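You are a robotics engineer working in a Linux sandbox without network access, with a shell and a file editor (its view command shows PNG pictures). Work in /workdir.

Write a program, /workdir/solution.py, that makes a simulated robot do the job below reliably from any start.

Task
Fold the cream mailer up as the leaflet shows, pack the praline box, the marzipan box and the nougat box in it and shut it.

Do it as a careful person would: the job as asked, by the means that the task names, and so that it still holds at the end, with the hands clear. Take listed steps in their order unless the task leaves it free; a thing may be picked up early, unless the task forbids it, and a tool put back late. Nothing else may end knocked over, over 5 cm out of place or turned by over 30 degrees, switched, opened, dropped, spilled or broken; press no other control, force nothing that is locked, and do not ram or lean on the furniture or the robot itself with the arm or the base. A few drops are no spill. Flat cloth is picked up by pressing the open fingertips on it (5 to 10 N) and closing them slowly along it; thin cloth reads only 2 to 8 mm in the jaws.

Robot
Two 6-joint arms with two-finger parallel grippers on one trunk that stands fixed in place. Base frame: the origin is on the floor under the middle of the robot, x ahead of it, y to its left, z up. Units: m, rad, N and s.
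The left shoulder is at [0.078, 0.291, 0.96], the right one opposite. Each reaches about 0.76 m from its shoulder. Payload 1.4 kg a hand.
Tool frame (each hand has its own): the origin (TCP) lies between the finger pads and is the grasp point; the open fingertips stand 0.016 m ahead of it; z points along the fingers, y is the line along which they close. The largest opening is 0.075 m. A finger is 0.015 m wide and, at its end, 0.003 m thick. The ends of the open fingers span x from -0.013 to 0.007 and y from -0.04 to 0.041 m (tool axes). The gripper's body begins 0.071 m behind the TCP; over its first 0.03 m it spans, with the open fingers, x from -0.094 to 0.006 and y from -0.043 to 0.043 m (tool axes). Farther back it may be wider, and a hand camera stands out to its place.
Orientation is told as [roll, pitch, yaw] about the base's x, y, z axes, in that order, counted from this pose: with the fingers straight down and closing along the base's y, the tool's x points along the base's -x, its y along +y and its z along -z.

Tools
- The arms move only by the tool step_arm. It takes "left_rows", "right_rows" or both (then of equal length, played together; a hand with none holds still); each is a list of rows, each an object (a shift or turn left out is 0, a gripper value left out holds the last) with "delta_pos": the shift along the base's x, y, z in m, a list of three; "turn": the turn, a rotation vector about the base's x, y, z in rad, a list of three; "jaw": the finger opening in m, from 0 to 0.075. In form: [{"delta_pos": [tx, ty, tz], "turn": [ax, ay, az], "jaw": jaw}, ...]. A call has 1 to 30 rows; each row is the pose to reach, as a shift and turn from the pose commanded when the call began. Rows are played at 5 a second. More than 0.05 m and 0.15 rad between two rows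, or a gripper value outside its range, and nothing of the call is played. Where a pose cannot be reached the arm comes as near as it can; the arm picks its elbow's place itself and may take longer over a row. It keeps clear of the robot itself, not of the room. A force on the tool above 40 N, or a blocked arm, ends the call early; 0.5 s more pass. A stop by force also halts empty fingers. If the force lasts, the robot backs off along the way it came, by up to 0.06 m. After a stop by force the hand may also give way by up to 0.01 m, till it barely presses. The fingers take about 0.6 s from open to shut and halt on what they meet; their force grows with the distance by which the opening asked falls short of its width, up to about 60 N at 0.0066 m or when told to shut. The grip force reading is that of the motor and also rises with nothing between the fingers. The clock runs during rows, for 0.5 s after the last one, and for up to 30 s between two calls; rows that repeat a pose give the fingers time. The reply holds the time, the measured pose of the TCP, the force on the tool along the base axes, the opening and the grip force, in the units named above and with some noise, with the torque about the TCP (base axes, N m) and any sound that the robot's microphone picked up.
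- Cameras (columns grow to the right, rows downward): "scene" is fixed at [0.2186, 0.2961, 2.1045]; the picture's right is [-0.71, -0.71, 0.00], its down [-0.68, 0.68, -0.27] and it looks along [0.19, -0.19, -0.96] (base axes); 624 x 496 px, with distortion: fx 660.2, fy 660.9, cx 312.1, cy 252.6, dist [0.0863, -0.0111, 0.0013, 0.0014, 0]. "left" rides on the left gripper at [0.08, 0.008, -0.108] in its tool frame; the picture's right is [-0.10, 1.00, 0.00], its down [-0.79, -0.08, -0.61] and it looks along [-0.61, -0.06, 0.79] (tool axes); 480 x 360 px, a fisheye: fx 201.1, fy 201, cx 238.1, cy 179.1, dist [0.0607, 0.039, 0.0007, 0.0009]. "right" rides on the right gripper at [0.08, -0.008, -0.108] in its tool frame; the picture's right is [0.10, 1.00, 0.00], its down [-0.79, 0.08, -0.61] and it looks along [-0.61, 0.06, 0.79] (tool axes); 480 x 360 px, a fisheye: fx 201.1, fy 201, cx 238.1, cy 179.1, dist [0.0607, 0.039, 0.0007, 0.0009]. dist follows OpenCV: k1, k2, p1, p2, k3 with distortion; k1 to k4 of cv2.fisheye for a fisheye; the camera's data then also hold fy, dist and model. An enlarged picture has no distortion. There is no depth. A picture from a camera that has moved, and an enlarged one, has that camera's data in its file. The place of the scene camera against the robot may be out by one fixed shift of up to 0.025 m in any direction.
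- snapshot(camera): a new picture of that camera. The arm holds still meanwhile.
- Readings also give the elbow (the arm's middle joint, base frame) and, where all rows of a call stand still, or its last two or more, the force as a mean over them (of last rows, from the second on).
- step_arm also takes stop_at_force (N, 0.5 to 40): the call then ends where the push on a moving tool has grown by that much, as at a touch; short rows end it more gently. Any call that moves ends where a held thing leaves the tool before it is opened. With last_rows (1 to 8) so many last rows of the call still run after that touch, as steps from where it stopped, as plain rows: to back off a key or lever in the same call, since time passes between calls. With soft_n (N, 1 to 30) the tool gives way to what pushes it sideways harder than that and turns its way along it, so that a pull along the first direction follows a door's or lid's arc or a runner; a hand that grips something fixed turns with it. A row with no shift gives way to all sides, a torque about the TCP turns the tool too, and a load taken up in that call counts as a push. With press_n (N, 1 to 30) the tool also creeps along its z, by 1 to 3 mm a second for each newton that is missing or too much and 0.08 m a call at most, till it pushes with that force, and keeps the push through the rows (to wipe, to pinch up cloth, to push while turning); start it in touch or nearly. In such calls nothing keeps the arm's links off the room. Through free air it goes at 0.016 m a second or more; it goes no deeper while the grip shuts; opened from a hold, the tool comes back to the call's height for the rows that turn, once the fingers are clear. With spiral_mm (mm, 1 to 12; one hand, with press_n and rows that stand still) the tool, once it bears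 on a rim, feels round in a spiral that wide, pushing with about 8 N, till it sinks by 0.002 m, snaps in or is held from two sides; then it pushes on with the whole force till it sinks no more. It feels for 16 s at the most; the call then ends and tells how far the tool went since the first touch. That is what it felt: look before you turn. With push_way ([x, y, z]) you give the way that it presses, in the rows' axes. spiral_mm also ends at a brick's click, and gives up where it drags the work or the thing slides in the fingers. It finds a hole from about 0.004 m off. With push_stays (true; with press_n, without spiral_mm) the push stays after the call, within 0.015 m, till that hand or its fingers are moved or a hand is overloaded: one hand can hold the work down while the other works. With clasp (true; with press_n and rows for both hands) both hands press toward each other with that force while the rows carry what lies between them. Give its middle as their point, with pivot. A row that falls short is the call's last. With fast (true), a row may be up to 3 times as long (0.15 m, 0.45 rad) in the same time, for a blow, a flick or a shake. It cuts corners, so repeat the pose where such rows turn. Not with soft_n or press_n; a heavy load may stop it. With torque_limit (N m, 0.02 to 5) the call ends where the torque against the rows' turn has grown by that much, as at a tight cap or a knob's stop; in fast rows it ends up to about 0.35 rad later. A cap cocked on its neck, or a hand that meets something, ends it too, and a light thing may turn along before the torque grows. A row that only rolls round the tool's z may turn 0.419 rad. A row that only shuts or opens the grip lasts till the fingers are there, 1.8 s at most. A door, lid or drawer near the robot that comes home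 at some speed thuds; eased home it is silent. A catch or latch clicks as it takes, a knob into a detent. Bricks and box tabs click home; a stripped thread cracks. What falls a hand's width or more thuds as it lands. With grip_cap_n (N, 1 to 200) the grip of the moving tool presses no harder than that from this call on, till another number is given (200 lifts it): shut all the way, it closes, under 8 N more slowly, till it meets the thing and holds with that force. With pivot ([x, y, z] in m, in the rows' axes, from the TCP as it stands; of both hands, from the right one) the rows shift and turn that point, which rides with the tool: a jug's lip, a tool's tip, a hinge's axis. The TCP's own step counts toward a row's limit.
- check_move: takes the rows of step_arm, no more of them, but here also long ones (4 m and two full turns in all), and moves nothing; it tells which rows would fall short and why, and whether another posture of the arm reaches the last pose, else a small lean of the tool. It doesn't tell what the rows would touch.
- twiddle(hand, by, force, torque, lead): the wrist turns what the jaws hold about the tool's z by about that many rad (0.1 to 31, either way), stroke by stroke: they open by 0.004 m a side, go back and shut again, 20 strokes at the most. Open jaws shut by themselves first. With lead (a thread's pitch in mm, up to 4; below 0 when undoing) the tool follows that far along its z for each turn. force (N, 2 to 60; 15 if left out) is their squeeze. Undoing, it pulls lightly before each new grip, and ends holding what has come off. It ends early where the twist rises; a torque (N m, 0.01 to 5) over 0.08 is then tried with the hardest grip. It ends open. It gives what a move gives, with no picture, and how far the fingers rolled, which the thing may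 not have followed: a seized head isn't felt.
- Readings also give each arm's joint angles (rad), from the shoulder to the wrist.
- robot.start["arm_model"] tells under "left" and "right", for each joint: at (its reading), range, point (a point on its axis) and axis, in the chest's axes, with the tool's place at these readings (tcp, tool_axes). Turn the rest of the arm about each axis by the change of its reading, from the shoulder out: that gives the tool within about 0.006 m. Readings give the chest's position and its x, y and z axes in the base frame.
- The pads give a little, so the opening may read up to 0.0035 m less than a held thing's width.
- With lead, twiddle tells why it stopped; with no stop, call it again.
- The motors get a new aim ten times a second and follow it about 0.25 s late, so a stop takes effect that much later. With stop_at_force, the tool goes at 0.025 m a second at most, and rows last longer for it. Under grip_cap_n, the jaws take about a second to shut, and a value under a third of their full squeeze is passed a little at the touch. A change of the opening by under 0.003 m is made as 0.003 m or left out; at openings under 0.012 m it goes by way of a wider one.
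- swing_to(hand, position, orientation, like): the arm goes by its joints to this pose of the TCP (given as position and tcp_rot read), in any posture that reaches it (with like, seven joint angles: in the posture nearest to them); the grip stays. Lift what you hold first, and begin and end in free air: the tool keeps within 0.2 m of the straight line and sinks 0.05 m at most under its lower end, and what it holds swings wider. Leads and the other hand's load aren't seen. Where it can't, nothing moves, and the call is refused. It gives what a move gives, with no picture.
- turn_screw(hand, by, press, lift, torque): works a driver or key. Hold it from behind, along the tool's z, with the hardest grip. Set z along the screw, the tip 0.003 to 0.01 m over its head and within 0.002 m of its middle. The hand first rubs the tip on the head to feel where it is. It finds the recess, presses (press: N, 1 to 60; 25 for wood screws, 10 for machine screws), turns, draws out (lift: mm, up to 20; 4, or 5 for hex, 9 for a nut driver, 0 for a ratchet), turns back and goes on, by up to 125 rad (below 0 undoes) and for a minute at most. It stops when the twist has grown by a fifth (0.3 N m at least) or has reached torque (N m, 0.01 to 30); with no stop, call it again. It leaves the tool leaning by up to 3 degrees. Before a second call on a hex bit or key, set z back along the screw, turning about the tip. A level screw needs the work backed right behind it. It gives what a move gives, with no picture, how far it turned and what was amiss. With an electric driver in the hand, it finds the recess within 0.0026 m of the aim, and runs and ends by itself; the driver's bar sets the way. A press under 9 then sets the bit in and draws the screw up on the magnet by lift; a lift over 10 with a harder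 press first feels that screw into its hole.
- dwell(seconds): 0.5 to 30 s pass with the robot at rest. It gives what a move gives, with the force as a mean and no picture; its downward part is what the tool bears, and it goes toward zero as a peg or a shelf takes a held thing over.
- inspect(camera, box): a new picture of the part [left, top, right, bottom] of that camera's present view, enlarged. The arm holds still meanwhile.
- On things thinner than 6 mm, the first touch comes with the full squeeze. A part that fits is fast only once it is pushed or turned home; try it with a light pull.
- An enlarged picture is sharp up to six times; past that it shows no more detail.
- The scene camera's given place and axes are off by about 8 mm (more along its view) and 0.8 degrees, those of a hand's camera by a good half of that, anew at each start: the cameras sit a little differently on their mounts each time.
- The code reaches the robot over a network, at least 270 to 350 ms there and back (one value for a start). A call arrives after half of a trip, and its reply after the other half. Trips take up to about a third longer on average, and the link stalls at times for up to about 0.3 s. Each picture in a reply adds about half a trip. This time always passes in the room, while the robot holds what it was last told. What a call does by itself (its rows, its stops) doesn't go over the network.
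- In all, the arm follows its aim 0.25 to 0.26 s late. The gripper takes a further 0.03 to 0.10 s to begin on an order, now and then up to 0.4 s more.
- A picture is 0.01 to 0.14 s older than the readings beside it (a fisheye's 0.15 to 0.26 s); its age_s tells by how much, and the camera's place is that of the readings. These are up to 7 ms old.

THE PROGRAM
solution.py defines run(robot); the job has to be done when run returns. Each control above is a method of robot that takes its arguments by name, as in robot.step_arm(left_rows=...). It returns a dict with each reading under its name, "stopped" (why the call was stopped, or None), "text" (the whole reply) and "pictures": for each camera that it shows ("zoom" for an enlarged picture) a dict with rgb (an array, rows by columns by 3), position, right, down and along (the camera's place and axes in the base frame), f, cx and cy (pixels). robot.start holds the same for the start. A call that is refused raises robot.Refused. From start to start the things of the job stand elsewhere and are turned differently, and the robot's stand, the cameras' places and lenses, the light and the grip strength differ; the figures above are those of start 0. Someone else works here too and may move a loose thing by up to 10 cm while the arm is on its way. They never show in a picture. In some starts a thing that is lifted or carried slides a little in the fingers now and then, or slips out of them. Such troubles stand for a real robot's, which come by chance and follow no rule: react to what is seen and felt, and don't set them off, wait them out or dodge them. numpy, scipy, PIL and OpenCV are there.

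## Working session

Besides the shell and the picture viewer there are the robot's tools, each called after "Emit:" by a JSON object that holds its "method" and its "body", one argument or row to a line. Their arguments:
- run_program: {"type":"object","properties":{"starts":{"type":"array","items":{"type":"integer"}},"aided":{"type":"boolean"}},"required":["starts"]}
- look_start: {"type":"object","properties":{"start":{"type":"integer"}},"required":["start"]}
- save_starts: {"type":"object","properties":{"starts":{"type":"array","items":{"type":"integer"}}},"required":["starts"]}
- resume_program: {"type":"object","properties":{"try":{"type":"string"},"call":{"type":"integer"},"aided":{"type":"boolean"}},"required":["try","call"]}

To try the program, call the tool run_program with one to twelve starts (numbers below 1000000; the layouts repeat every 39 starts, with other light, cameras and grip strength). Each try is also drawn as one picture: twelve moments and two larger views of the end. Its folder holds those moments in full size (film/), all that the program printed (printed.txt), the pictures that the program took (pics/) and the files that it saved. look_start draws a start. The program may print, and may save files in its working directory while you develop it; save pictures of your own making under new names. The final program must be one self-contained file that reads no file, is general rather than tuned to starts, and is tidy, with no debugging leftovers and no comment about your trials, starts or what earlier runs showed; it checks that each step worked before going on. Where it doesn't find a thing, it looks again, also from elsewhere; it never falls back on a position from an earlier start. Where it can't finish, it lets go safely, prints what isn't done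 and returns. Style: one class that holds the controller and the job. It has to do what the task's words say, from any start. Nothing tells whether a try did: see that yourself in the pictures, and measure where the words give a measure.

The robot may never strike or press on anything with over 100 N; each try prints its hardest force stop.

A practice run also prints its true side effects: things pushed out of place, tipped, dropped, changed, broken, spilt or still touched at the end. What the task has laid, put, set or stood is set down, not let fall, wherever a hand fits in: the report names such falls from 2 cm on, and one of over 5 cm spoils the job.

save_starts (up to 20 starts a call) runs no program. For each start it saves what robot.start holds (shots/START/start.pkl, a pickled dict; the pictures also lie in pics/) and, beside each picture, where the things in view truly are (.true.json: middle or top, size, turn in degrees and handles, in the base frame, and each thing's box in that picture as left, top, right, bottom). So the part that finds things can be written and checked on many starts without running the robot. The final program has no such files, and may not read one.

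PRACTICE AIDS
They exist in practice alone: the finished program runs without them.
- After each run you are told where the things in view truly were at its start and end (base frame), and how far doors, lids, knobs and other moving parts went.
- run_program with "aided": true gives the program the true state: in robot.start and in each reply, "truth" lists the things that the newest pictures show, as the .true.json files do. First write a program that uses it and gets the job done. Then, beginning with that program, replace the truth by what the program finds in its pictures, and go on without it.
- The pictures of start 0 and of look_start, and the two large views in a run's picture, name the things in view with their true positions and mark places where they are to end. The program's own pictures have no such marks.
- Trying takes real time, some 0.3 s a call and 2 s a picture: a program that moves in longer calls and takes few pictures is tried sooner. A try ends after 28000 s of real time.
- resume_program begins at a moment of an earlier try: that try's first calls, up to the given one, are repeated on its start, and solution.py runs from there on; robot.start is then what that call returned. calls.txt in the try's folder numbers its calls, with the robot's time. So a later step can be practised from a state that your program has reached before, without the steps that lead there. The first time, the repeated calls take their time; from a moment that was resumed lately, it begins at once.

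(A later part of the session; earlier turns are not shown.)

```bash
cd /workdir; sed -n 1,470p dev/job.py
```

```text
"""Fold the mailer as its leaflet shows, pack the three treat boxes and shut it."""
from itertools import product

import cv2
import numpy as np
from scipy.spatial import cKDTree
from scipy.spatial.transform import Rotation, Slerp

HANDS = ("left", "right")
TABLE = 0.72
UP = np.array([0.0, 0.0, 1.0])
TIP = np.array([0.0, 0.0, 0.016])
DOWNWARD = np.diag([-1.0, 1.0, -1.0])
JOINTS = [0, 1, 3, 4, 5, 6]
STIFFNESS = np.array([80.0, 80.0, 80.0, 12.0, 10.0, 10.0])
FRICTION_LAG = np.array([4.0, 13.0, 8.0, 10.0, 9.0, 7.0]) * 1e-3
UNSEEN_GIVE = np.array([0.0, 0.0, 0.0, 0.01, 0.01, 0.01])
HALF_CARD = 0.0015
OTHER = {"left": "right", "right": "left"}
OPEN = 0.03
FLOOR_SPOTS = sorted(product((0, -30, 30, -60, 60), (0, -22, 22, -42, 42)), key=lambda spot: np.hypot(*spot))
HOLD_WAYS = sorted(product((0, -30, 30, -60, 60, -90, 90, -120, 120), (0, 12, -12, 23, -23, 33, -33), (0, -10, -20, -30, 10)),
                   key=lambda way: np.hypot(*way[1:]))
# Rolling a side up: outer and inner creases' angles, the finger's distance down the inner wall, the hand's lean.
SIDE_ROLL = ((14, 3, 47, 55, 1), (40, 12, 46, 50, 1), (65, 20, 44, 44, 1), (88, 28, 40, 35, 1), (90, 45, 40, 24, 1), (90, 60, 40, 10, 1),
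             (90, 74, 40, 3, 1))
ELASTIC = 11.0
KEPT = 0.6
SLIP = 0.45

g=lambda v:','.join(f'{x:.0f}' for x in v)


def turn(vector):
    return cv2.Rodrigues(np.asarray(vector, float))[0]


def turn_of(matrix):
    return Rotation.from_matrix(matrix).as_rotvec()


def unit(vector):
    return vector / np.linalg.norm(vector, axis=-1, keepdims=True)


def sind(angle):
    return np.sin(np.radians(angle))


def cosd(angle):
    return np.cos(np.radians(angle))


def make_panels():
    """The blank in mm, u to the right and v toward the lid: parent, hinge point, hinge axis, outline."""
    def whole(half):
        return half + [(-u, v) for u, v in half[::-1]]

    notch = [(11 * cosd(a), -117.8 + 11 * sind(a)) for a in (0, 30, 60)]
    tuck = [(73.5, 221.2), (73.5, 258.4), (71.8, 266.6), (67, 273.9), (59.6, 278.8), (51.3, 280.4)]
    ear = [(85, 57.8), (133.1, 57.8), (137.2, 62), (137.2, 100), (111.7, 114.3), (85, 115.6)]
    outer = [(88.3, 54.3), (95, 56), (153, 56), (153, -56), (95, -56), (88.3, -54.3)]
    top = [(151.3, 52), (158.1, 52), (158.1, -52), (151.3, -52)]
    inner = [(158.1, 51.6), (221.7, 48.6), (221.7, -48.6), (158.1, -51.6)]
    wing = [(77, 120.6), (85.7, 121.8), (95, 125.2), (105.2, 131.6), (115.6, 141.5), (125, 153),
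            (132.9, 165.3), (132.9, 197.3), (77, 217.3)]
    panels = {
        "floor": (None, (0, 0), (1, 0), whole([(88.3, -54), (88.3, 54)])),
        "front": ("floor", (0, -54), (-1, 0), whole([(86.7, -54), (86.7, -117.8)] + notch)),
        "back": ("floor", (0, 54), (1, 0), whole([(86.7, 54), (86.7, 118)])),
        "lid": ("back", (0, 117.4), (1, 0), whole([(78.7, 117.4), (78.7, 222.8)])),
        "tuck": ("lid", (0, 221.2), (1, 0), whole(tuck)),
    }
    for s, side in ((1, "right"), (-1, "left")):
        for name, parent, hinge, outline, flip in (
                ("front ear", "front", 85, ear, -1), ("back ear", "back", 85, ear, 1),
                ("outer", "floor", 88.3, outer, 1), ("top", side + " outer", 151.3, top, 1),
                ("inner", side + " top", 158.1, inner, 1), ("wing", "lid", 77, wing, 1)):
            panels[side + " " + name] = (parent, (s * hinge, 0), (0, -s), [(s * u, flip * v) for u, v in outline])
    return panels


def outer_edge(name):
    """The way out from a panel's crease, how far its outer edge lies that way, and the crease's point behind its middle."""
    _, hinge, axis, outline = PANELS[name]
    out = np.array([-axis[1], axis[0], 0.0])
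    far = (np.array(outline) - hinge) @ out[:2]
    return out, far.max(), np.r_[np.array(outline)[far == far.max()].mean(0), 0] - far.max() * out


def raster(outlines, holes=()):
    mask = np.zeros((960, 1040), np.uint8)
    for value, shapes in ((1, outlines), (0, holes)):
        for shape in shapes:
            cv2.fillPoly(mask, [np.int32((np.array(shape) + [260, 160]) * 32)], value, shift=4)
    return mask


def look_up(table, uv, *index):
    row = np.clip(uv[..., 1] * 2000 + 320.5, 0, 959).astype(int)
    col = np.clip(uv[..., 0] * 2000 + 520.5, 0, 1039).astype(int)
    return table[index + (row, col)]


def covered(mask, uv, *index):
    return look_up(mask, uv, *index) > 0


def make_hand():
    """Points on the shut hand in its own axes, and the side to which each moves as the fingers open."""
    points = []
    for z in (16, 11, 5, -1, -8, -15, -23, -32, -42, -53):
        back = np.interp(z, (-54, -49, -40, -21, 16), (-96, -75, -57, -39, -7))
        thick = np.interp(z, (-64, -40, -11, 16), (24, 18.6, 6.6, 2))
        points += [(x, s * y, z, s) for x in np.linspace(back, 6.5, 3 + int(-back / 11)) for s in (1, -1) for y in (0, thick)]
    points += [(x, y, z, 0) for x in np.linspace(-96, 6, 8) for y in np.linspace(-46, 46, 7) for z in (-60, -72, -85)
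               if z != -72 or abs(y) == 46 or x in (-96, 6)]
    points += [(-44 + 29 * cosd(a), 29 * sind(a), z, 0) for a in range(0, 360, 45) for z in range(-100, -170, -16)]
    points += [(x, 0, -125, 0) for x in range(-10, 70, 12)]
    points += [(85 + x, y, -115 + z, 0) for x in (-18, 18) for y in (-22, 0, 22) for z in (-18, 0, 18)]
    points = np.array(points)
    return points[:, :3] / 1000, np.outer(points[:, 3], (0, 0.5, 0))


def make_edges():
    """Points along the cut edges: panel, place, direction along the edge and direction out of the card."""
    found = []
    for k, outline in [(k, PANELS[name][3]) for k, name in enumerate(NAMES)] + [(0, slot) for slot in SLOTS]:
        corners = np.array(outline, float) / 1000
        for a, b in zip(corners, np.roll(corners, -1, 0)):
            along, count = unit(b - a), round(np.linalg.norm(b - a) / 0.0035)
            for i in range(count):
                point = a + (b - a) * (i + 0.5) / count
                for out in (along[::-1] * (1, -1), along[::-1] * (-1, 1)):
                    if covered(BLANK, point - 0.0012 * out) and not covered(BLANK, point + 0.0009 * out):
                        found.append((k, *point, 0, *along, 0, *out, 0))
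    found = np.array(found)
    return found[:, 0].astype(int), found[:, 1:4], found[:, 4:7], found[:, 7:10]


PANELS = make_panels()
NAMES = list(PANELS)
SLOTS = [[(a * u, b * v) for u, v in ((80.6, 17), (85.6, 17), (85.6, 40.2), (80.6, 40.2))]
         for a in (1, -1) for b in (1, -1)]
HINGES = np.array([np.r_[PANELS[name][1], 0] / 1000 for name in NAMES])
AXES = np.array([np.r_[PANELS[name][2], 0.0] for name in NAMES])
SPRING = np.array([2.4e-3 * np.ptp(np.array(PANELS[name][3]) @ PANELS[name][2]) for name in NAMES])
MASKS = np.array([raster([PANELS[name][3]]) for name in NAMES])
BLANK = raster([PANELS[name][3] for name in NAMES], SLOTS)
GAPS = np.array([np.uint8(np.minimum(cv2.distanceTransform(1 - mask, cv2.DIST_L2, 5), 255)) for mask in MASKS])
HAND, HAND_SIDE = make_hand()
BALL = unit(np.array([p for p in np.ndindex(3, 3, 3) if p.count(1) in (0, 2)]) - 1.0)
PLATFORM = (np.array([-0.1, 0.0, 0.5]), 0.0, np.array([0.262, 0.6, 0.367]))
EDGE_PANEL, EDGE_POINT, EDGE_ALONG, EDGE_OUT = make_edges()

# What is estimated: each arm's errors (joint offsets, shift and tilt of its base, twist of its camera,
# and the small turn and shift that differ from pose to pose), the mailer's place and each crease's angle.
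ARM = {"left": slice(0, 21), "right": slice(21, 42)}
ARM_SPREAD = np.array([0.012, 0.02, 0.02, 0.05, 0.02, 0.06] + [0.007] * 3 + [0.012] * 3 + [0.004] * 3
                      + [0.003] * 3 + [0.001] * 3)
PLACE = slice(42, 45)
FOLD = slice(45, 45 + len(NAMES))
CARRIES = np.eye(len(NAMES), dtype=bool)
for child in range(len(NAMES) - 1, 0, -1):
    CARRIES[NAMES.index(PANELS[NAMES[child]][0])] |= CARRIES[child]


def project(view, points):
    local = (points - view["place"]) @ view["axes"]
    x, y, z = np.moveaxis(local, -1, 0)
    k = view.get("dist")
    if view.get("model") == "fisheye":
        r = np.hypot(x, y) + 1e-12
        t = np.arctan2(r, z)
        gain = t * (1 + k[0] * t ** 2 + k[1] * t ** 4 + k[2] * t ** 6 + k[3] * t ** 8) / r
        x, y = x * gain, y * gain
    else:
        x, y = x / np.maximum(z, 1e-3), y / np.maximum(z, 1e-3)
        if k is not None:
            r2 = np.minimum(x * x + y * y, 2.0)
            gain = 1 + k[0] * r2 + k[1] * r2 ** 2 + k[4] * r2 ** 3
            x, y = (x * gain + 2 * k[2] * x * y + k[3] * (r2 + 2 * x * x),
                    y * gain + k[2] * (r2 + 2 * y * y) + 2 * k[3] * x * y)
    return np.stack([view["f"] * x + view["cx"], view.get("fy", view["f"]) * y + view["cy"]], -1)


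def sample(image, pixels):
    grid = np.ascontiguousarray(pixels, np.float32).reshape(len(pixels), -1, 2)
    values = cv2.remap(image, grid, None, cv2.INTER_LINEAR, borderMode=cv2.BORDER_REPLICATE)
    return values.reshape(pixels.shape[:-1] + image.shape[2:])


class GiveUp(Exception):
    pass


class MailerJob:
    def __init__(self, robot):
        self.robot = robot
        self.reading = robot.start
        self.state = np.zeros(FOLD.stop)
        self.cov = np.diag(np.r_[ARM_SPREAD, ARM_SPREAD, 1.0, 1.0, 1.0, np.full(len(NAMES), 1e-4)] ** 2)
        self.chain, self.mount, self.lens = {}, {}, {}
        self.sent, self.last, self.jaw, self.trim = {}, {}, {}, {}
        self.blocks = [PLATFORM]
        self.rests = dict.fromkeys(NAMES, 0.0)
        self.held = {}
        self.table_edge = 0.31
        self.lag = {hand: np.array([FRICTION_LAG, FRICTION_LAG]) for hand in HANDS}
        for hand in HANDS:
            self.learn_arm(hand)
            self.resync(hand)

    # ---- the arms ----

    def learn_arm(self, hand):
        start = self.robot.start
        model, picture = start["arm_model"][hand], start["pictures"][hand]
        chest = np.array(start["chest position"])
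        self.chain[hand] = dict(
            at=np.array(model["at"])[JOINTS], limits=np.array(model["range"])[JOINTS],
            points=np.array(model["point"])[JOINTS] + chest, axes=unit(np.array(model["axis"])[JOINTS]),
            tcp=np.array(model["tcp"]) + chest, tool=turn(turn_of(np.array(model["tool_axes"]).T)),
            rest=np.array([0.6 if hand == "left" else -0.6, 0.5, 1.2, 0.8, 1.57, 0.0]))
        place, axes = self.read_pose(hand)
        camera = np.c_[picture["right"], picture["down"], picture["along"]]
        self.mount[hand] = self.lens[hand] = (axes.T @ (picture["position"] - place), turn(turn_of(axes.T @ camera)))

    def read_pose(self, hand):
        axes = Rotation.from_euler("xyz", self.reading[hand + "_tcp_rot"]).as_matrix() @ DOWNWARD
        return np.array(self.reading[hand + "_position"]), axes

    def read_joints(self, hand):
        guess = np.array(self.reading[hand + "_joint angles"])[JOINTS]
        return self.inverse(hand, *self.read_pose(hand), guess)[0]

    def forward(self, hand, q):
        chain = self.chain[hand]
        rot, shift, points, axes = np.eye(3), np.zeros(3), [], []
        for point, axis, angle in zip(chain["points"], chain["axes"], q - chain["at"]):
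            points.append(rot @ point + shift)
            axes.append(rot @ axis)
            rot = rot @ turn(axis * angle)
            shift = points[-1] - rot @ point
        return rot @ chain["tcp"] + shift, rot @ chain["tool"], np.array(points), np.array(axes)

    def inverse(self, hand, place, axes, q):
        limits = self.chain[hand]["limits"]
        for _ in range(40):
            here, rot, points, hinges = self.forward(hand, q)
            error = np.r_[place - here, 0.2 * cv2.Rodrigues(axes @ rot.T)[0].ravel()]
            if np.abs(error).max() < 1e-5:
                break
            jac = np.r_[np.cross(hinges, here - points).T, 0.2 * hinges.T]
            step = jac.T @ np.linalg.solve(jac @ jac.T + 1e-5 * np.eye(6), error)
            q = np.clip(q + step * min(1, 0.4 / np.abs(step).max()), limits[:, 0] - 0.1, limits[:, 1] + 0.1)
        return q, np.linalg.norm(error)

    def sag(self, hand, q):
        """How far the wrist hangs under the hand's weight without its motors telling."""
        place, axes, points, hinges = self.forward(hand, q)
        return UNSEEN_GIVE * (np.cross(hinges, place + axes @ (-0.03, 0, -0.12) - points) @ (-11 * UP))

    def true_pose(self, hand, q, state=None):
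        errors = (self.state if state is None else state)[ARM[hand]]
        place, axes = self.forward(hand, q + errors[:6] + self.sag(hand, q))[:2]
        base, tilt = self.chain[hand]["points"][0], turn(errors[9:12])
        tip = base + tilt @ (place + axes @ TIP - base) + errors[6:9] + errors[18:]
        axes = turn(errors[15:18]) @ tilt @ axes
        return tip - axes @ TIP, axes

    def joints_for(self, hand, place, axes, guess):
        """The readings at which the tool truly has this pose, and whether the arm gets there."""
        errors, limits = self.state[ARM[hand]], self.chain[hand]["limits"]
        base, tilt = self.chain[hand]["points"][0], turn(errors[9:12])
        tip = base + tilt.T @ (place + axes @ TIP - errors[6:9] - errors[18:] - base)
        axes = tilt.T @ turn(-errors[15:18]) @ axes
        q, miss = self.inverse(hand, tip - axes @ TIP, axes, guess + errors[:6])
        q = q - errors[:6] - self.sag(hand, q)
        return q, miss < 1e-3 and (q > limits[:, 0] + 0.02).all() and (q < limits[:, 1] - 0.02).all()

    def pose(self, hand):
        return self.true_pose(hand, self.read_joints(hand))

    def resync(self, hand):
        self.sent[hand] = self.read_pose(hand)
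        self.last[hand] = dict(q=self.read_joints(hand), jaw=self.reading[hand + "_width"], at=TIP, load=np.zeros(6),
                               way=np.zeros(6))
        self.jaw[hand], self.trim[hand] = self.last[hand]["jaw"], np.zeros(6)

    def plan(self, hand, aims, pace):
        """Rows of joint readings that lead through the aims: straight lines, or by the joints for a swing."""
        rows = [self.last[hand]]
        for aim in aims:
            old = rows[-1]
            place, axes = self.true_pose(hand, old["q"])
            at, load, jaw = aim.get("at", TIP), aim.get("load", np.zeros(6)), aim.get("jaw", old["jaw"])
            start = place + axes @ at
            end, twist = aim.get("point", start), turn_of(aim.get("axes", axes) @ axes.T)
            step = aim.get("pace", pace) / 1000
            count = max(np.linalg.norm(end - start) / step, np.linalg.norm(twist) / min(0.11, 0.03 + 4 * step),
                        np.linalg.norm((load - old["load"])[:3]) / 3, aim.get("rows", 1))
            if aim.get("swing"):
                goal = self.reach(hand, end - aim["axes"] @ at, aim["axes"], self.chain[hand]["rest"])
                count = max(count, np.abs(goal - old["q"]) @ (14, 14, 10, 5, 5, 3) / 1.5, np.abs(goal - old["q"]).max() * 10)
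            count = int(np.ceil(count - 1e-6))
            parts = np.arange(1, count + 1) / count
            if aim is aims[-1] and np.linalg.norm(end - start) / count > 0.007:
                parts = np.r_[parts[:-1], 1 - 0.4 / count, 1 - 0.12 / count, 1]
            for part in parts:
                if aim.get("swing"):
                    q = old["q"] + part * (goal - old["q"])
                else:
                    rot = turn(twist * part) @ axes
                    q = self.reach(hand, start + (end - start) * part - rot @ at, rot, rows[-1]["q"])
                rows.append(dict(q=q, at=at, load=old["load"] + (load - old["load"]) * part, folds=aim.get("folds", {}),
                                 jaw=old["jaw"] + (jaw - old["jaw"]) * part if aim.get("ease") else jaw,
                                 way=np.clip(rows[-1]["way"] + (q - rows[-1]["q"]) / 0.0015, -1, 1)))
        return rows

    def reach(self, hand, place, axes, guess):
        q, possible = self.joints_for(hand, place, axes, guess)
        if not possible:
            raise GiveUp(f"the {hand} hand cannot reach {np.round(place, 3)} {np.round(q, 2)}")
        return q

    def leverage(self, hand, row):
        """How the row's tool point shifts and turns with each joint."""
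        place, axes, points, hinges = self.forward(hand, row["q"])
        return np.c_[np.cross(hinges, place + axes @ row["at"] - points), hinges]

    def command(self, hand, row):
        """The pose to ask for so that the soft joints come to the row's readings and push with its load."""
        lag = row["way"] * np.where(row["way"] > 0, *self.lag[hand])
        give = self.leverage(hand, row) @ row["load"] / STIFFNESS
        q = row["q"] + give / max(1, np.abs(give).max() / 0.15) + lag + self.trim[hand]
        limits = self.chain[hand]["limits"]
        return self.forward(hand, np.clip(q, limits[:, 0] + 0.01, limits[:, 1] - 0.01))[:2]

    def force(self, hand):
        """The force that the tool exerts, from how far the joints stay behind their command."""
        row, q = self.last[hand], self.read_joints(hand)
        behind = self.inverse(hand, *self.sent[hand], q)[0] - q - row["way"] * np.where(row["way"] > 0, *self.lag[hand])
        weight = 1 / FRICTION_LAG
        return np.linalg.lstsq(self.leverage(hand, dict(row, q=q))[:, :3] * (weight / STIFFNESS)[:, None], behind * weight)[0]

    def move(self, ways, pace=30, trimmed=False, **options):
        """Play each hand's aims; pace is the longest step of a row in mm. False if the arms were stopped."""
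        plans = {hand: self.plan(hand, aims, pace) for hand, aims in ways.items()}
        length, poses, steps = max(map(len, plans.values())), dict(self.sent), []
        for hand, rows in plans.items():
            rows += rows[-1:] * (length - len(rows))
            self.trim[hand] = self.trim[hand] * trimmed
        for i in range(1, length):
            before, poses = poses, {hand: self.command(hand, rows[i]) for hand, rows in plans.items()}
            gaps = {hand: (poses[hand][0] - before[hand][0], turn_of(poses[hand][1] @ before[hand][1].T)) for hand in plans}
            parts = 1 + int(max(max(np.linalg.norm(shift) / 0.046, np.linalg.norm(twist) / 0.14) for shift, twist in gaps.values()))
            for part in np.arange(1, parts + 1) / parts:
                steps.append({hand: (before[hand][0] + part * shift, turn(part * twist) @ before[hand][1], plans[hand][i])
                              for hand, (shift, twist) in gaps.items()})
        steps.append(steps[-1])
        return all(self.play(steps[first:first + 30], options) for first in range(0, len(steps), 30))

    def travel(self, ways, pace=30):
        """Move through free air, and learn from where the joints come to rest how much they stick."""
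        before = {hand: self.last[hand]["q"] for hand in ways}
        if not self.move(ways, pace):
            return False
        for hand in ways:
            row = self.last[hand]
            short = (row["q"] - self.read_joints(hand)) * row["way"]
            for j in np.flatnonzero(((row["q"] - before[hand]) * row["way"] > 0.04) & (np.abs(row["way"]) == 1)):
                shares = (0.4, 0.2) if row["way"][j] > 0 else (0.2, 0.4)
                self.lag[hand][:, j] = np.clip(self.lag[hand][:, j] + np.multiply(shares, np.clip(short[j], -0.01, 0.01)), 0, 0.03)
        return True

    def correct(self, hand, firm=None):
        """Trim the commands by what the joints fall short, except along a firm contact. Gives the miss in mm."""
        row = self.last[hand]
        short, lever = row["q"] - self.read_joints(hand), self.leverage(hand, row)[:, :3]
        if firm is not None:
            torque = lever @ firm
            short -= torque / STIFFNESS * (torque @ short) / (torque @ (torque / STIFFNESS))
        self.trim[hand] = np.clip(self.trim[hand] + short, -3 / STIFFNESS - 0.01, 3 / STIFFNESS + 0.01)
        return np.linalg.norm(short @ lever) * 1000

    def steer(self, hand, aims, chunk=3, pace=8, within=2.0, tries=3, trimmed=False):
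        """Lead one hand through the aims in short stretches, correcting it by its readings."""
        for first in range(0, len(aims), chunk):
            stretch = aims[first:first + chunk]
            if not self.move({hand: stretch}, pace, trimmed or first > 0):
                return False
            miss = self.correct(hand, stretch[-1].get("firm"))
        for _ in range(tries):
            if miss < within:
                break
            if not self.move({hand: [dict(aims[-1], swing=False, rows=1)]}, pace, True):
                return False
            miss = self.correct(hand, aims[-1].get("firm"))
        return True

    def play(self, steps, options):
        calls = {}
        for hand in steps[0]:
            (origin, basis), calls[hand + "_rows"] = self.sent[hand], []
            for place, axes, row in (step[hand] for step in steps):
                order = dict(delta_pos=(place - origin).tolist(), turn=turn_of(axes @ basis.T).tolist())
                if abs(row["jaw"] - self.jaw[hand]) >= 0.003:
                    order["jaw"] = self.jaw[hand] = float(row["jaw"])
                calls[hand + "_rows"].append(order)
                self.sent[hand], self.last[hand] = (place, axes), dict(row, folds={})
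                self.set_folds(row.get("folds", {}))
        self.reading = self.robot.step_arm(**calls, **options)
        halted = [hand for hand in HANDS if self.reading["stopped"] or f"{hand} hand out of reach" in self.reading["text"]]
        for hand in halted:
            self.resync(hand)
        return not halted

    # ---- the mailer's own frame: mm, u to its right, v toward its lid, heights above the table ----

    def fold(self, name):
        return np.degrees(self.state[FOLD][NAMES.index(name)])

    def set_folds(self, folds):
        for name, angle in folds.items():
            self.state[FOLD][NAMES.index(name)] = np.radians(angle)

    def basis(self):
        return turn(UP * self.state[PLACE][2])

    def world(self, point):
        return np.r_[self.state[PLACE][:2], TABLE] + self.basis() @ point / 1000

    def local(self, point):
        return (point - np.r_[self.state[PLACE][:2], TABLE]) @ self.basis() * 1000

    @staticmethod
    def attitude(heading=0.0, lean_u=0.0, lean_v=0.0):
        """Fingers down with the camera in front, turned by the heading, then the wrist leant toward u and v."""
        down = np.array([[0.0, -1.0, 0.0], [-1.0, 0.0, 0.0], [0.0, 0.0, -1.0]])
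        return turn(np.radians([-lean_v, lean_u, 0])) @ turn(UP * np.radians(heading)) @ down

    def within_reach(self, hand, point, axes, spare=0.3):
        """These tool axes, leant toward the arm's shoulder as far as it takes to leave the elbow bent."""
        tip, basis, chain = self.world(np.array(point, float)), self.basis(), self.chain[hand]
        across = unit(np.cross(tip - chain["points"][0], UP))
        for lean in np.radians(np.arange(0, 50, 2)):
            leant = turn(across * lean) @ basis @ axes
            q, possible = self.joints_for(hand, tip - leant @ TIP, leant, chain["rest"])
            if possible and q[2] > chain["limits"][2, 0] + spare:
                return basis.T @ leant
        raise GiveUp(f"the {hand} hand cannot reach {np.round(tip, 3)}")

    def aim(self, point, axes=None, jaw=None, force=(0, 0, 0), torque=(0, 0, 0), at=(0, 0, 16), **more):
        """A waypoint: the tool's point `at` is to be at this point and exert this force and torque."""
        basis = self.basis()
        more.update(point=self.world(point), at=np.array(at) / 1000, load=np.r_[basis @ force, basis @ torque])
        if axes is not None:
            more["axes"] = basis @ axes
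        if "firm" in more:
            more["firm"] = basis @ more["firm"]
        if jaw is not None:
            more["jaw"] = jaw / 1000
        return more

    # ---- seeing ----

    def frames(self, state=None):
        """Rotation and shift that carry each panel from the flat drawing to where it is."""
        state = self.state if state is None else state
```

```bash
cd /workdir; sed -n 470,880p dev/job.py
```

```text
        state = self.state if state is None else state
        x, y, yaw = state[PLACE]
        rots, shifts = [turn(UP * yaw)], [np.array([x, y, TABLE + HALF_CARD])]
        for name, angle in zip(NAMES[1:], state[FOLD][1:]):
            parent, hinge, axis, _ = PANELS[name]
            k, hinge, fold = NAMES.index(parent), np.r_[hinge, 0] / 1000, turn(np.r_[axis, 0] * angle)
            rots.append(rots[k] @ fold)
            shifts.append(shifts[k] + rots[k] @ (hinge - fold @ hinge))
        return np.array(rots), np.array(shifts)

    def make_view(self, camera, picture):
        view = dict(picture, hand=camera if camera in HANDS else None, place=np.array(picture["position"]),
                    axes=turn(turn_of(np.c_[picture["right"], picture["down"], picture["along"]])))
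        view["smooth"] = cv2.GaussianBlur(picture["rgb"].astype(np.float32), (0, 0), 0.7)
        if view["hand"]:
            axes = view["axes"] @ self.mount[camera][1].T
            view["q"] = self.inverse(camera, view["place"] - axes @ self.mount[camera][0], axes, self.last[camera]["q"])[0]
            view["jaw"] = self.reading[camera + "_width"]
            view["place"], view["axes"] = self.camera_pose(view, self.state)
        return view

    def snap(self, camera):
        return self.make_view(camera, self.robot.snapshot(camera=camera)["pictures"][camera])

    def camera_pose(self, view, state):
        hand = view["hand"]
        place, axes = self.true_pose(hand, view["q"], state)
        twisted = axes @ turn(state[ARM[hand]][12:15])
        return place + axes @ TIP + twisted @ (self.lens[hand][0] - TIP), twisted @ self.lens[hand][1]

    def seat_camera(self, hand, views):
        """Find how the camera sits on the hand from the outline of the open fingers."""
        outline = []
        for s in (1, -1):
            outline += [(6.5, s * (37.5 + np.interp(z, (-40, -11, 16), (18.6, 6.6, 1.9))), z, 0, s, 0.3)
                        for z in range(13, -41, -2)]
            outline += [(np.interp(z, (-21, 0, 16), (-31.6, -18.1, -4.6)), s * 37.5, z, 0, -s, 0)
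                        for z in np.arange(13, -21, -1.5)]
            outline += [(6.5, s * y, 14.5, 0, 0, 1) for y in (38.2, 38.5, 38.8, 39.1)]
        points, outward = np.split(np.array(outline) / 1000, 2, axis=1)
        image = np.mean([view["smooth"].max(2) for view in views], 0)
        prior, change = 1 / np.array([0.005] * 3 + [0.004] * 3) ** 2, np.zeros(6)

        def seated(change):
            return self.mount[hand][0] + change[3:], turn(change[:3]) @ self.mount[hand][1]

        def pixels(change, points):
            return project(dict(views[0], **dict(zip(("place", "axes"), seated(change)))), points)

        shifts = np.stack(np.meshgrid(*[np.arange(-0.018, 0.0181, 0.0015)] * 3), -1).reshape(-1, 1, 3)
        inner, outer = (np.log(sample(image, pixels(change, points + d * outward - shifts)) + 15) for d in (-1.5, 1.5))
        change[3:] = shifts[np.argmax(np.minimum(outer - inner, 0.5).mean(1))]
        for reach in (4, 3, 2, 2):
            seen = pixels(change, points)
            normal, steps = unit(pixels(change, points + outward) - seen), np.arange(-reach - 1, reach + 1.1, 0.25)
            line = sample(image, seen[:, None] + steps[:, None] * normal[:, None])
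            rise, steps = line[:, 8:] - line[:, :-8], steps[4:-4]
            best = np.argmax(rise / np.sqrt(line[:, :-8] + 20) * np.exp(-0.5 * (steps / (reach + 1)) ** 2), 1)
            found, clear, scale = seen + steps[best, None] * normal, rise.max(1) > 20, max(reach / 4, 0.4)
            for _ in range(3):
                miss, *nudged = [((pixels(change + d, points) - found) * normal).sum(1)
                                 for d in np.r_[np.zeros((1, 6)), np.eye(6) * 1e-5]]
                jac, weight = (nudged - miss) / 1e-5, clear / (1 + (miss / scale) ** 2) ** 2 / scale ** 2 / 6
                change -= np.linalg.solve(jac * weight @ jac.T + np.diag(prior), jac @ (weight * miss) + prior * change)
        self.lens[hand] = seated(change)
        return np.mean(clear & (np.abs(miss) < 1))

    def edge_points(self, rots, shifts, eye, pick=slice(None)):
        """The cut edges on the faces that the eye sees, with their directions along and out of the card."""
        rot = rots[EDGE_PANEL[pick]]
        points, along, out = (np.einsum("nij,nj->ni", rot, a[pick]) for a in (EDGE_POINT, EDGE_ALONG, EDGE_OUT))
        points += shifts[EDGE_PANEL[pick]]
        face = rot[:, :, 2] * np.sign(np.einsum("ni,ni->n", rot[:, :, 2], eye - points))[:, None]
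        return points + HALF_CARD * face, along, out, face

    @staticmethod
    def crossings(rots, shifts, eye, points):
        """For each panel and point, how far along the line from the eye to the point the panel is met."""
        origin = np.einsum("kji,kj->ki", rots, eye - shifts)[:, None]
        rays = np.einsum("kji,nj->kni", rots, points - eye)
        far = -origin[..., 2] / np.where(np.abs(rays[..., 2]) < 1e-9, 1e-9, rays[..., 2])
        inside = covered(MASKS, origin[..., :2] + far[..., None] * rays[..., :2], np.arange(len(rots))[:, None])
        return np.where(inside & (far > 0), far, np.inf)

    def match_edges(self, view, state, reach):
        rots, shifts = self.frames(state)
        points, along, out, _ = self.edge_points(rots, shifts, view["place"])
        met = self.crossings(rots, shifts, view["place"], points)
        met[EDGE_PANEL, np.arange(len(points))] = np.inf
        seen = project(view, points)
        normal = unit((project(view, points + 0.001 * along) - seen)[:, ::-1] * (1, -1))
        side = ((project(view, points + 0.001 * out) - seen) * normal).sum(1)
        normal *= np.sign(side)[:, None]
        rows, cols = view["rgb"].shape[:2]
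        pick = np.flatnonzero((met.min(0) > 0.99) & (seen > 3).all(1) & (seen < (cols - 4, rows - 4)).all(1)
                              & (np.abs(side) > 0.12))
        if len(pick) == 0:
            return pick, seen[pick], normal[pick], 0
        steps = np.arange(-reach - 2, reach + 2.1, 0.5)
        line = sample(view["smooth"], seen[pick, None] + steps[:, None] * normal[pick, None])
        blue, steps, index = line[..., 2], steps[2:-2], np.arange(len(pick))
        drop = blue[:, :-4] - blue[:, 4:]
        pale = (blue[:, :-4] + 4) / (line[:, :-4, 0] + 8) > 0.5
        strength = drop / (blue[:, :-4] + 15) * pale
        best = np.clip(np.argmax(strength * np.exp(-0.5 * (steps / (reach + 1)) ** 2), 1), 1, len(steps) - 2)
        for _ in range(2):
            best = np.clip(best + np.argmax([drop[index, best + d] for d in (-1, 0, 1)], 0) - 1, 1, len(steps) - 2)
        a, b, c = (drop[index, best + d] for d in (-1, 0, 1))
        offset = steps[best] + 0.5 * np.clip(0.5 * (a - c) / np.minimum(a - 2 * b + c, -1e-3), -1, 1)
        good = strength[index, best] > 0.12
        return pick[good], (seen[pick] + offset[:, None] * normal[pick])[good], normal[pick][good], len(pick)

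    def edge_system(self, view, state, match):
        """Distances of the model's edges from the matched ones in pixels, and their derivatives."""
        pick, found, normal, _ = match
        rots, shifts = self.frames(state)
        points = self.edge_points(rots, shifts, view["place"], pick)[0]
        seen = project(view, points)
        slope = np.stack([((project(view, points + d) - seen) * normal).sum(1) for d in np.eye(3) * 1e-5], 1) / 1e-5
        jac = np.zeros((len(pick), len(state)))
        jac[:, PLACE] = np.c_[slope[:, :2], np.cross(points - shifts[0], slope)[:, 2]]
        for k, name in enumerate(NAMES[1:], 1):
            hinge = rots[k] @ np.r_[PANELS[name][1], 0] / 1000 + shifts[k]
            axis = rots[k] @ np.r_[PANELS[name][2], 0]
            jac[:, FOLD.start + k] = np.cross(points - hinge, slope) @ axis * CARRIES[k][EDGE_PANEL[pick]]
        jac[:, ARM[view["hand"]]] = -np.c_[np.cross(points - view["place"], slope), slope] @ view["twists"]
        return ((seen - found) * normal).sum(1), jac

    def camera_twists(self, view, state):
        place, axes = self.camera_pose(view, state)
        moved = [self.camera_pose(view, state + d) for d in np.eye(len(state))[ARM[view["hand"]]] * 1e-4]
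        return np.array([np.r_[cv2.Rodrigues(r @ axes.T)[0].ravel(), p - place] for p, r in moved]).T / 1e-4

    def loosen(self, shift=0.0, yaw=0.0, **folds):
        """Allow for what may have moved since the last picture, in mm and degrees."""
        spread = np.zeros(len(self.state))
        spread[PLACE] = shift / 1000, shift / 1000, np.radians(yaw)
        self.cov += np.diag(spread ** 2)

    def track(self, views, reaches=(8, 5, 3, 2, 2)):
        """Refine the whole estimate on these pictures; gives the share of the expected edges that fit."""
        mean, cov = self.state.copy(), self.cov.copy()
        for view in views:
            block = np.arange(len(mean))[ARM[view["hand"]]]
            mean[block[15:]] = cov[block[15:]] = cov[:, block[15:]] = 0
            cov[block, block] += (ARM_SPREAD * np.where(np.arange(21) < 15, 0.02, 1)) ** 2
        state, prior = mean.copy(), np.linalg.inv(cov)
        for reach in reaches:
            for view in views:
                view["place"], view["axes"] = self.camera_pose(view, state)
                view["twists"] = self.camera_twists(view, state)
            matches, scale = [self.match_edges(view, state, reach) for view in views], max(reach / 4, 0.6)
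            for _ in range(3):
                info, pull, misses = prior.copy(), prior @ (state - mean), []
                for view, match in zip(views, matches):
                    view["place"], view["axes"] = self.camera_pose(view, state)
                    miss, jac = self.edge_system(view, state, match)
                    weight = 1 / (1 + (miss / scale) ** 2) ** 2 / (2.5 * scale) ** 2
                    info += jac.T * weight @ jac
                    pull += jac.T @ (weight * miss)
                    misses.append(miss)
                state -= np.linalg.solve(info, pull)
        self.state, self.cov = state, np.linalg.inv(info)
        return (np.abs(np.concatenate(misses)) < 1).sum() / max(1, sum(match[3] for match in matches))

    def top_view(self, view, height, pitch):
        """The picture as a map of the level plane at this height, and where the map is seen."""
        xs, ys = np.arange(0.06, 0.86, pitch), np.arange(-0.56, 0.72, pitch)
        points = np.stack(np.broadcast_arrays(xs[None], ys[:, None], height), -1)
        pixels, rays = project(view, points), unit(points - view["place"])
        rows, cols = view["rgb"].shape[:2]
        seen = (rays @ view["axes"][:, 2] > 0.35) & (rays[..., 2] < -0.3)
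        seen &= (pixels > 1).all(-1) & (pixels < (cols - 2, rows - 2)).all(-1)
        return sample(view["smooth"], pixels), seen, points

    def search_blank(self, view):
        """Best match of the blank's outline with the pale card on the wood: score and place."""
        pitch, size = 0.005, 65
        colour, seen, points = self.top_view(view, TABLE, pitch)
        pale = np.log((colour[..., 2] + 6) / (colour[..., 0] + 6))
        seen &= colour.max(-1) > 60
        if seen.sum() < 2000:
            return 0.0, np.zeros(3)
        low, high = np.percentile(pale[seen], (20, 85))
        middle = low + max(0.5 * (high - low), 0.3)
        evidence = np.float32(np.clip((pale - middle) / 0.15, -1, 1) * seen)
        evidence = cv2.copyMakeBorder(evidence, size, size, size, size, cv2.BORDER_CONSTANT)
        offsets = np.stack(np.meshgrid(*[np.arange(-size, size + 1) * pitch] * 2), -1)
        best = (0.0, np.zeros(3))
        for yaw in np.radians(np.arange(-180, 180, 4)):
            card = np.uint8(covered(BLANK, offsets @ turn(UP * yaw)[:2, :2]))
            around = cv2.dilate(card, np.ones((11, 11))) - card
            rim = card - cv2.erode(card, np.ones((11, 11)))
            inside = cv2.matchTemplate(evidence, np.float32((card + 2 * rim) / (card + 2 * rim).sum()), cv2.TM_CCORR)
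            outside = cv2.matchTemplate(evidence, np.float32(around / around.sum()), cv2.TM_CCORR)
            score = np.maximum(inside, 0) * np.maximum(-outside, 0)
            row, col = np.unravel_index(score.argmax(), score.shape)
            if score[row, col] > best[0]:
                best = (float(score[row, col]), np.r_[points[row, col, :2], yaw])
        return best

    # ---- keeping clear ----

    def scene(self, folds, place=None, tip=("front", 0.0)):
        """The panels' frames with these crease angles, at this place, with the floor tipped up about a crease."""
        state = self.state.copy()
        state[PLACE] = state[PLACE] if place is None else place
        for name, angle in folds.items():
            state[FOLD][NAMES.index(name)] = np.radians(angle)
        (rots, shifts), k = self.frames(state), NAMES.index(tip[0])
        hinge, rot = rots[0] @ HINGES[k] + shifts[0], turn(-np.radians(tip[1]) * rots[0] @ AXES[k])
        return rot @ rots, hinge + (shifts - hinge) @ rot.T

    def body(self, hand, q, jaw):
        """Points on the hand and the forearm."""
        place, axes = self.true_pose(hand, q)
        joints = self.forward(hand, q)[2]
        centres = np.r_[np.linspace(joints[2], joints[3], 6), joints[4:]]
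        return np.r_[place + (HAND + jaw * HAND_SIDE) @ axes.T, (centres[:, None] + 0.042 * BALL).reshape(-1, 3)]

    def obstacle(self, hand):
        return cKDTree(self.body(hand, self.last[hand]["q"], self.last[hand]["jaw"]))

    def room(self, points, scene, touch, other):
        """The least spare distance in mm. touch tells, by panel, how much of the fingers may meet it."""
        rots, shifts = scene
        reach = np.r_[(TIP[2] - HAND[:, 2]) * 1000, np.full(len(points) - len(HAND), 1e3)]
        local = (points - shifts[:, None]) @ rots
        gaps = np.hypot(look_up(GAPS, local, np.arange(len(NAMES))[:, None]) / 2, local[..., 2] * 1000) - 5
        for name in touch.keys() & NAMES:
            gaps[NAMES.index(name), reach < touch[name]] = np.inf
        spare = [gaps.min(), (points[reach >= touch.get("table", 0), 2].min() - TABLE) * 1000 - 4]
        for centre, yaw, half in self.blocks:
            spare.append((np.abs((points - centre) @ turn(UP * yaw)) - half).max(1).min() * 1000 - 8)
        if other is not None:
            spare.append(other.query(points[::2], distance_upper_bound=0.06)[0].min() * 1000 - 22)
        return min(spare)

    def slack(self, hand, q):
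        """How far the joints are from their stops, on a scale like that of the room."""
        limits = self.chain[hand]["limits"]
        return 70 * (np.minimum(q - limits[:, 0], limits[:, 1] - q) - (0.1, 0.1, 0.2, 0.08, 0.15, 0.08)).min()

    def rehearse(self, hand, aims, other=None, least=0.0):
        """The spare room at each aim, up to the first that cannot be taken, and the arm's points there."""
        q, spares, bodies = self.chain[hand]["rest"], [], []
        for aim in aims:
            place = aim["point"] - aim["axes"] @ aim["at"]
            glove = place + (HAND + aim["jaw"] * HAND_SIDE) @ aim["axes"].T
            if aim["axes"][2, 2] > 0.35 or self.room(glove, aim["scene"], aim.get("touch", {}), other) < max(least, 0):
                break
            q, possible = self.joints_for(hand, place, aim["axes"], q)
            if not possible or self.slack(hand, q) < 0:
                break
            points = self.body(hand, q, aim["jaw"])
            spare = self.room(points, aim["scene"], aim.get("touch", {}), other)
            if spare < 0:
                break
            spares.append(min(spare, self.slack(hand, q), 12))
            bodies.append(points)
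        return spares, bodies

    def go_to(self, hand, aim):
        """Bring the hand to the aim through free air, by the first way that is clear."""
        place, axes = self.true_pose(hand, self.last[hand]["q"])
        scene, other, best = self.scene({}), self.obstacle(OTHER[hand]), (-np.inf, None)
        for rise, fall in ((0, 0), (0, 0.06), (0.06, 0), (0.06, 0.06), (0, 0.13), (0.13, 0), (0.13, 0.13), (0.2, 0.2)):
            way = [dict(point=place + axes @ TIP + rise * UP)] * (rise > 0)
            way += [dict(aim, point=aim["point"] + fall * UP, swing=True)] + [aim] * (fall > 0)
            try:
                rows = self.plan(hand, way, 30)[1:]
            except GiveUp:
                continue
            spares = [self.room(self.body(hand, row["q"], row["jaw"]), scene, {}, other) for row in rows]
            score = np.minimum(np.array(spares) - np.minimum(np.arange(len(rows)), np.arange(len(rows))[::-1]).clip(0, 3) * 3, 0).sum()
            if score > best[0]:
                best = (score, way)
            if score == 0:
                break
        return self.travel({hand: best[1] or [dict(aim, swing=True)]})

    def park(self, hand):
        """Stand off to the hand's own side, with the camera on the mailer."""
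        side = 1 if hand == "left" else -1
        for ahead, aside, height, lean in ((-0.03, 0.19, 0.12, 12), (-0.03, 0.2, 0.16, 25), (0.02, 0.21, 0.16, 0), (-0.06, 0.25, 0.2, 30)):
            point = np.r_[self.state[PLACE][:2] + (ahead, side * aside), TABLE + height]
            aim = dict(point=point, axes=turn(np.radians([-side * 22, -lean, 0])) @ DOWNWARD, at=TIP, jaw=0.075, scene=self.scene({}))
            if self.rehearse(hand, [aim])[0]:
                return self.go_to(hand, aim)
        raise GiveUp(f"the {hand} hand finds no place to look from")

    # ---- ways of handling the card ----

    def course(self, *stops, step=8):
        """Crease angles in small steps from the present ones through the stops."""
        path = [{name: self.fold(name) for stop in stops for name in stop}]
        for stop in stops:
            start = path[-1]
            count = int(np.ceil(max(abs(angle - start[name]) for name, angle in stop.items()) / step))
            path += [{name: angle + (stop.get(name, angle) - angle) * (i + 1) / count for name, angle in start.items()}
                     for i in range(count)]
        return path

    def at_rest(self, path):
        """Where the creases spring back to after this course."""
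        rests = {name: self.rests[name] for name in path[0]}
        for folds in path:
            for name, angle in folds.items():
                way = np.sign(angle - rests[name])
                if abs(angle - rests[name]) > ELASTIC:
                    rests[name] = way * max(way * rests[name], min(way * KEPT * (angle - way * ELASTIC), way * angle - ELASTIC))
        return rests

    def effort(self, name, aim, folds, rests, press):
        """The force and torque at a pinch that hold the creases bent and press the floor on the table."""
        (rots, shifts), point, rows, wanted = aim["scene"], aim["point"], [], []
        for k in np.flatnonzero(CARRIES[1:, NAMES.index(name)]) + 1:
            hinge, axis = rots[k] @ HINGES[k] + shifts[k], rots[k] @ AXES[k]
            rows.append(np.r_[np.cross(axis, point - hinge), axis] / 0.01)
            bent = folds.get(NAMES[k], self.fold(NAMES[k])) - rests.get(NAMES[k], self.rests[NAMES[k]])
            wanted.append(SPRING[k] * np.radians(bent) / 0.01)
        on_floor = np.block([[rots[0].T, np.zeros((3, 3))], [np.cross(rots[0].T, point - shifts[0]), rots[0].T]])
        spread = np.array([2, 2, 2, 0.25, 0.5, 0.15])
        rows = np.r_[rows, on_floor / spread[:, None], np.eye(6)[3:] / 0.4]
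        return np.linalg.lstsq(rows, np.r_[wanted, 0, 0, -press / spread[2], np.zeros(6)])[0]

    @staticmethod
    def pinches(name):
        """Ways to pinch a panel: the fingertips' spot and the tool's axes on the flat blank."""
        _, hinge, axis, outline = PANELS[name]
        outline, mask = np.array(outline) / 1000, MASKS[NAMES.index(name)]
        centre, out = (outline.min(0) + outline.max(0)) / 2, np.array([-axis[1], axis[0]])
        for angle in np.arange(-105, 106, 7.5):
            into = -turn(UP * np.radians(angle)) @ np.r_[out, 0]
            across = np.cross(UP, into)
            for share in (0, -0.14, 0.14, -0.28, 0.28):
                line = centre + across[:2] * share * np.ptp(outline @ across[:2]) - np.outer(np.arange(120) / 1000, into[:2])
                spot = line[np.argmin(covered(mask, line))] + 0.021 * into[:2]
                if covered(mask, spot + 0.008 * BALL[:, :2]).all() and (spot - np.array(hinge) / 1000) @ out > 0.018:
                    for side in (1, -1):
                        yield np.r_[spot, 0], np.c_[side * across, np.cross(into, side * across), into]

    @staticmethod
    def on_panel(name, grasp, scene, jaw=0.0, back=0.0, **more):
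        """An aim that rides with a panel, `back` behind the grasp along the fingers."""
        (spot, grip), rot, shift = grasp, scene[0][NAMES.index(name)], scene[1][NAMES.index(name)]
        return dict(point=rot @ (spot - back * grip[:, 2]) + shift, axes=rot @ grip, at=TIP, jaw=jaw, scene=scene,
                    touch={name: 75}, **more)

    def find_hold(self, hand, bodies, scenes, spots):
        """Aims for pressing the card down with the shut fingers, clear of the other arm's way, or None."""
        other, best = cKDTree(np.concatenate(bodies + [self.obstacle(OTHER[hand]).data])), (-np.inf, None)
        for spot in spots:
            touch = {name: 14 for name, mask in zip(NAMES, MASKS) if covered(mask, np.array(spot) / 1000 + 0.02 * BALL[:, :2]).any()}
            touch["table"] = 14
            point = self.world(np.r_[spot, 4.0])
            away = (point - self.chain[hand]["points"][0])[:2]
            for way in HOLD_WAYS:
                cost = np.linalg.norm(np.subtract(spot, spots[0])) / 8 + max(0, np.hypot(*way[1:]) - 12) / 2.5
                axes = self.basis() @ self.attitude(*way)
                if 12 - cost <= best[0] or np.linalg.norm(away - 0.2 * axes[:2, 2]) > 0.52:
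                    continue
                aim = dict(point=point, axes=axes, at=TIP, jaw=0.0, touch=touch)
                aims = [dict(aim, scene=scene) for scene in scenes[::-1]] + [dict(aim, point=point + h * UP, scene=scenes[0]) for h in (0.02, 0.05)]
                spares = self.rehearse(hand, aims, other, best[0] + cost)[0]
                if len(spares) == len(aims) and min(spares) - cost > best[0]:
                    best = (min(spares) - cost, aim)
        return best[1]

    def press(self, hand, aim, force):
        self.go_to(hand, dict(aim, point=aim["point"] + 0.05 * UP))
        self.move({hand: [dict(aim, point=aim["point"] + 0.01 * UP), dict(aim, load=np.r_[-force * UP, 0, 0, 0], pace=4)]}, 15)

    def let_go(self, *hands):
        """Take pressing fingers off the card."""
        tips = {hand: place + axes @ TIP for hand in hands for place, axes in [self.pose(hand)]}
        self.move({hand: [dict(point=tip + 0.004 * UP), dict(point=tip + 0.05 * UP)] for hand, tip in tips.items()}, 15)

    def plan_grip(self, hand, name, scenes, bodies):
        """The roomiest pinch on this panel that the hand can keep through the scenes, clear of the other arm's way."""
        other, best = cKDTree(np.concatenate(bodies)), (0.0, None)
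        for grasp in self.pinches(name):
            aims = [self.on_panel(name, grasp, scene, 0.003) for scene in scenes]
            aims += [self.on_panel(name, grasp, scenes[0], OPEN, back) for back in (0, 0.022, 0.045)]
            spares, bodies = self.rehearse(hand, aims, other)
            if len(spares) == len(aims):
                best = max(best, (min(spares) + 300 * min(0.065, other.query(bodies[0])[0].min()), grasp), key=lambda way: way[0])
        if best[1] is None:
            raise GiveUp(f"the {hand} hand cannot take the {name}")
        return best[1]

    def plan_pinch(self, hands, name, path, least=None, other=None):
        """Ways to lead the creases along the course by this panel, the farthest and roomiest first."""
        scenes, found = [self.scene(folds) for folds in path], []
        for hand in hands:
            for grasp in self.pinches(name):
                aims = [self.on_panel(name, grasp, scenes[0], OPEN, back) for back in (0, 0.022, 0.045)]
                aims += [self.on_panel(name, grasp, scene, 0.003) for scene in scenes]
                spares, bodies = self.rehearse(hand, aims, other)
                if len(spares) - 3 >= (least or len(path)):
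                    found.append((len(spares) - 3, min(spares[:-1]) + np.mean(spares), hand, grasp, bodies))
        for count, _, hand, grasp, bodies in sorted(found, key=lambda way: way[:2], reverse=True)[:10]:
            rest = self.scene(self.at_rest(path[:count]))
            spares, more = self.rehearse(hand, [self.on_panel(name, grasp, rest, OPEN, back) for back in (0, 0.022, 0.045)], other)
            if len(spares) == 3:
                yield hand, grasp, path[:count], bodies + more, scenes[:count:3] + [scenes[count - 1]]

    def plan_bend(self, hands, name, path, least=None):
        for hand, grasp, path, bodies, scenes in self.plan_pinch(hands, name, path, least):
            hold = self.find_hold(OTHER[hand], bodies, scenes, FLOOR_SPOTS)
            if hold:
```

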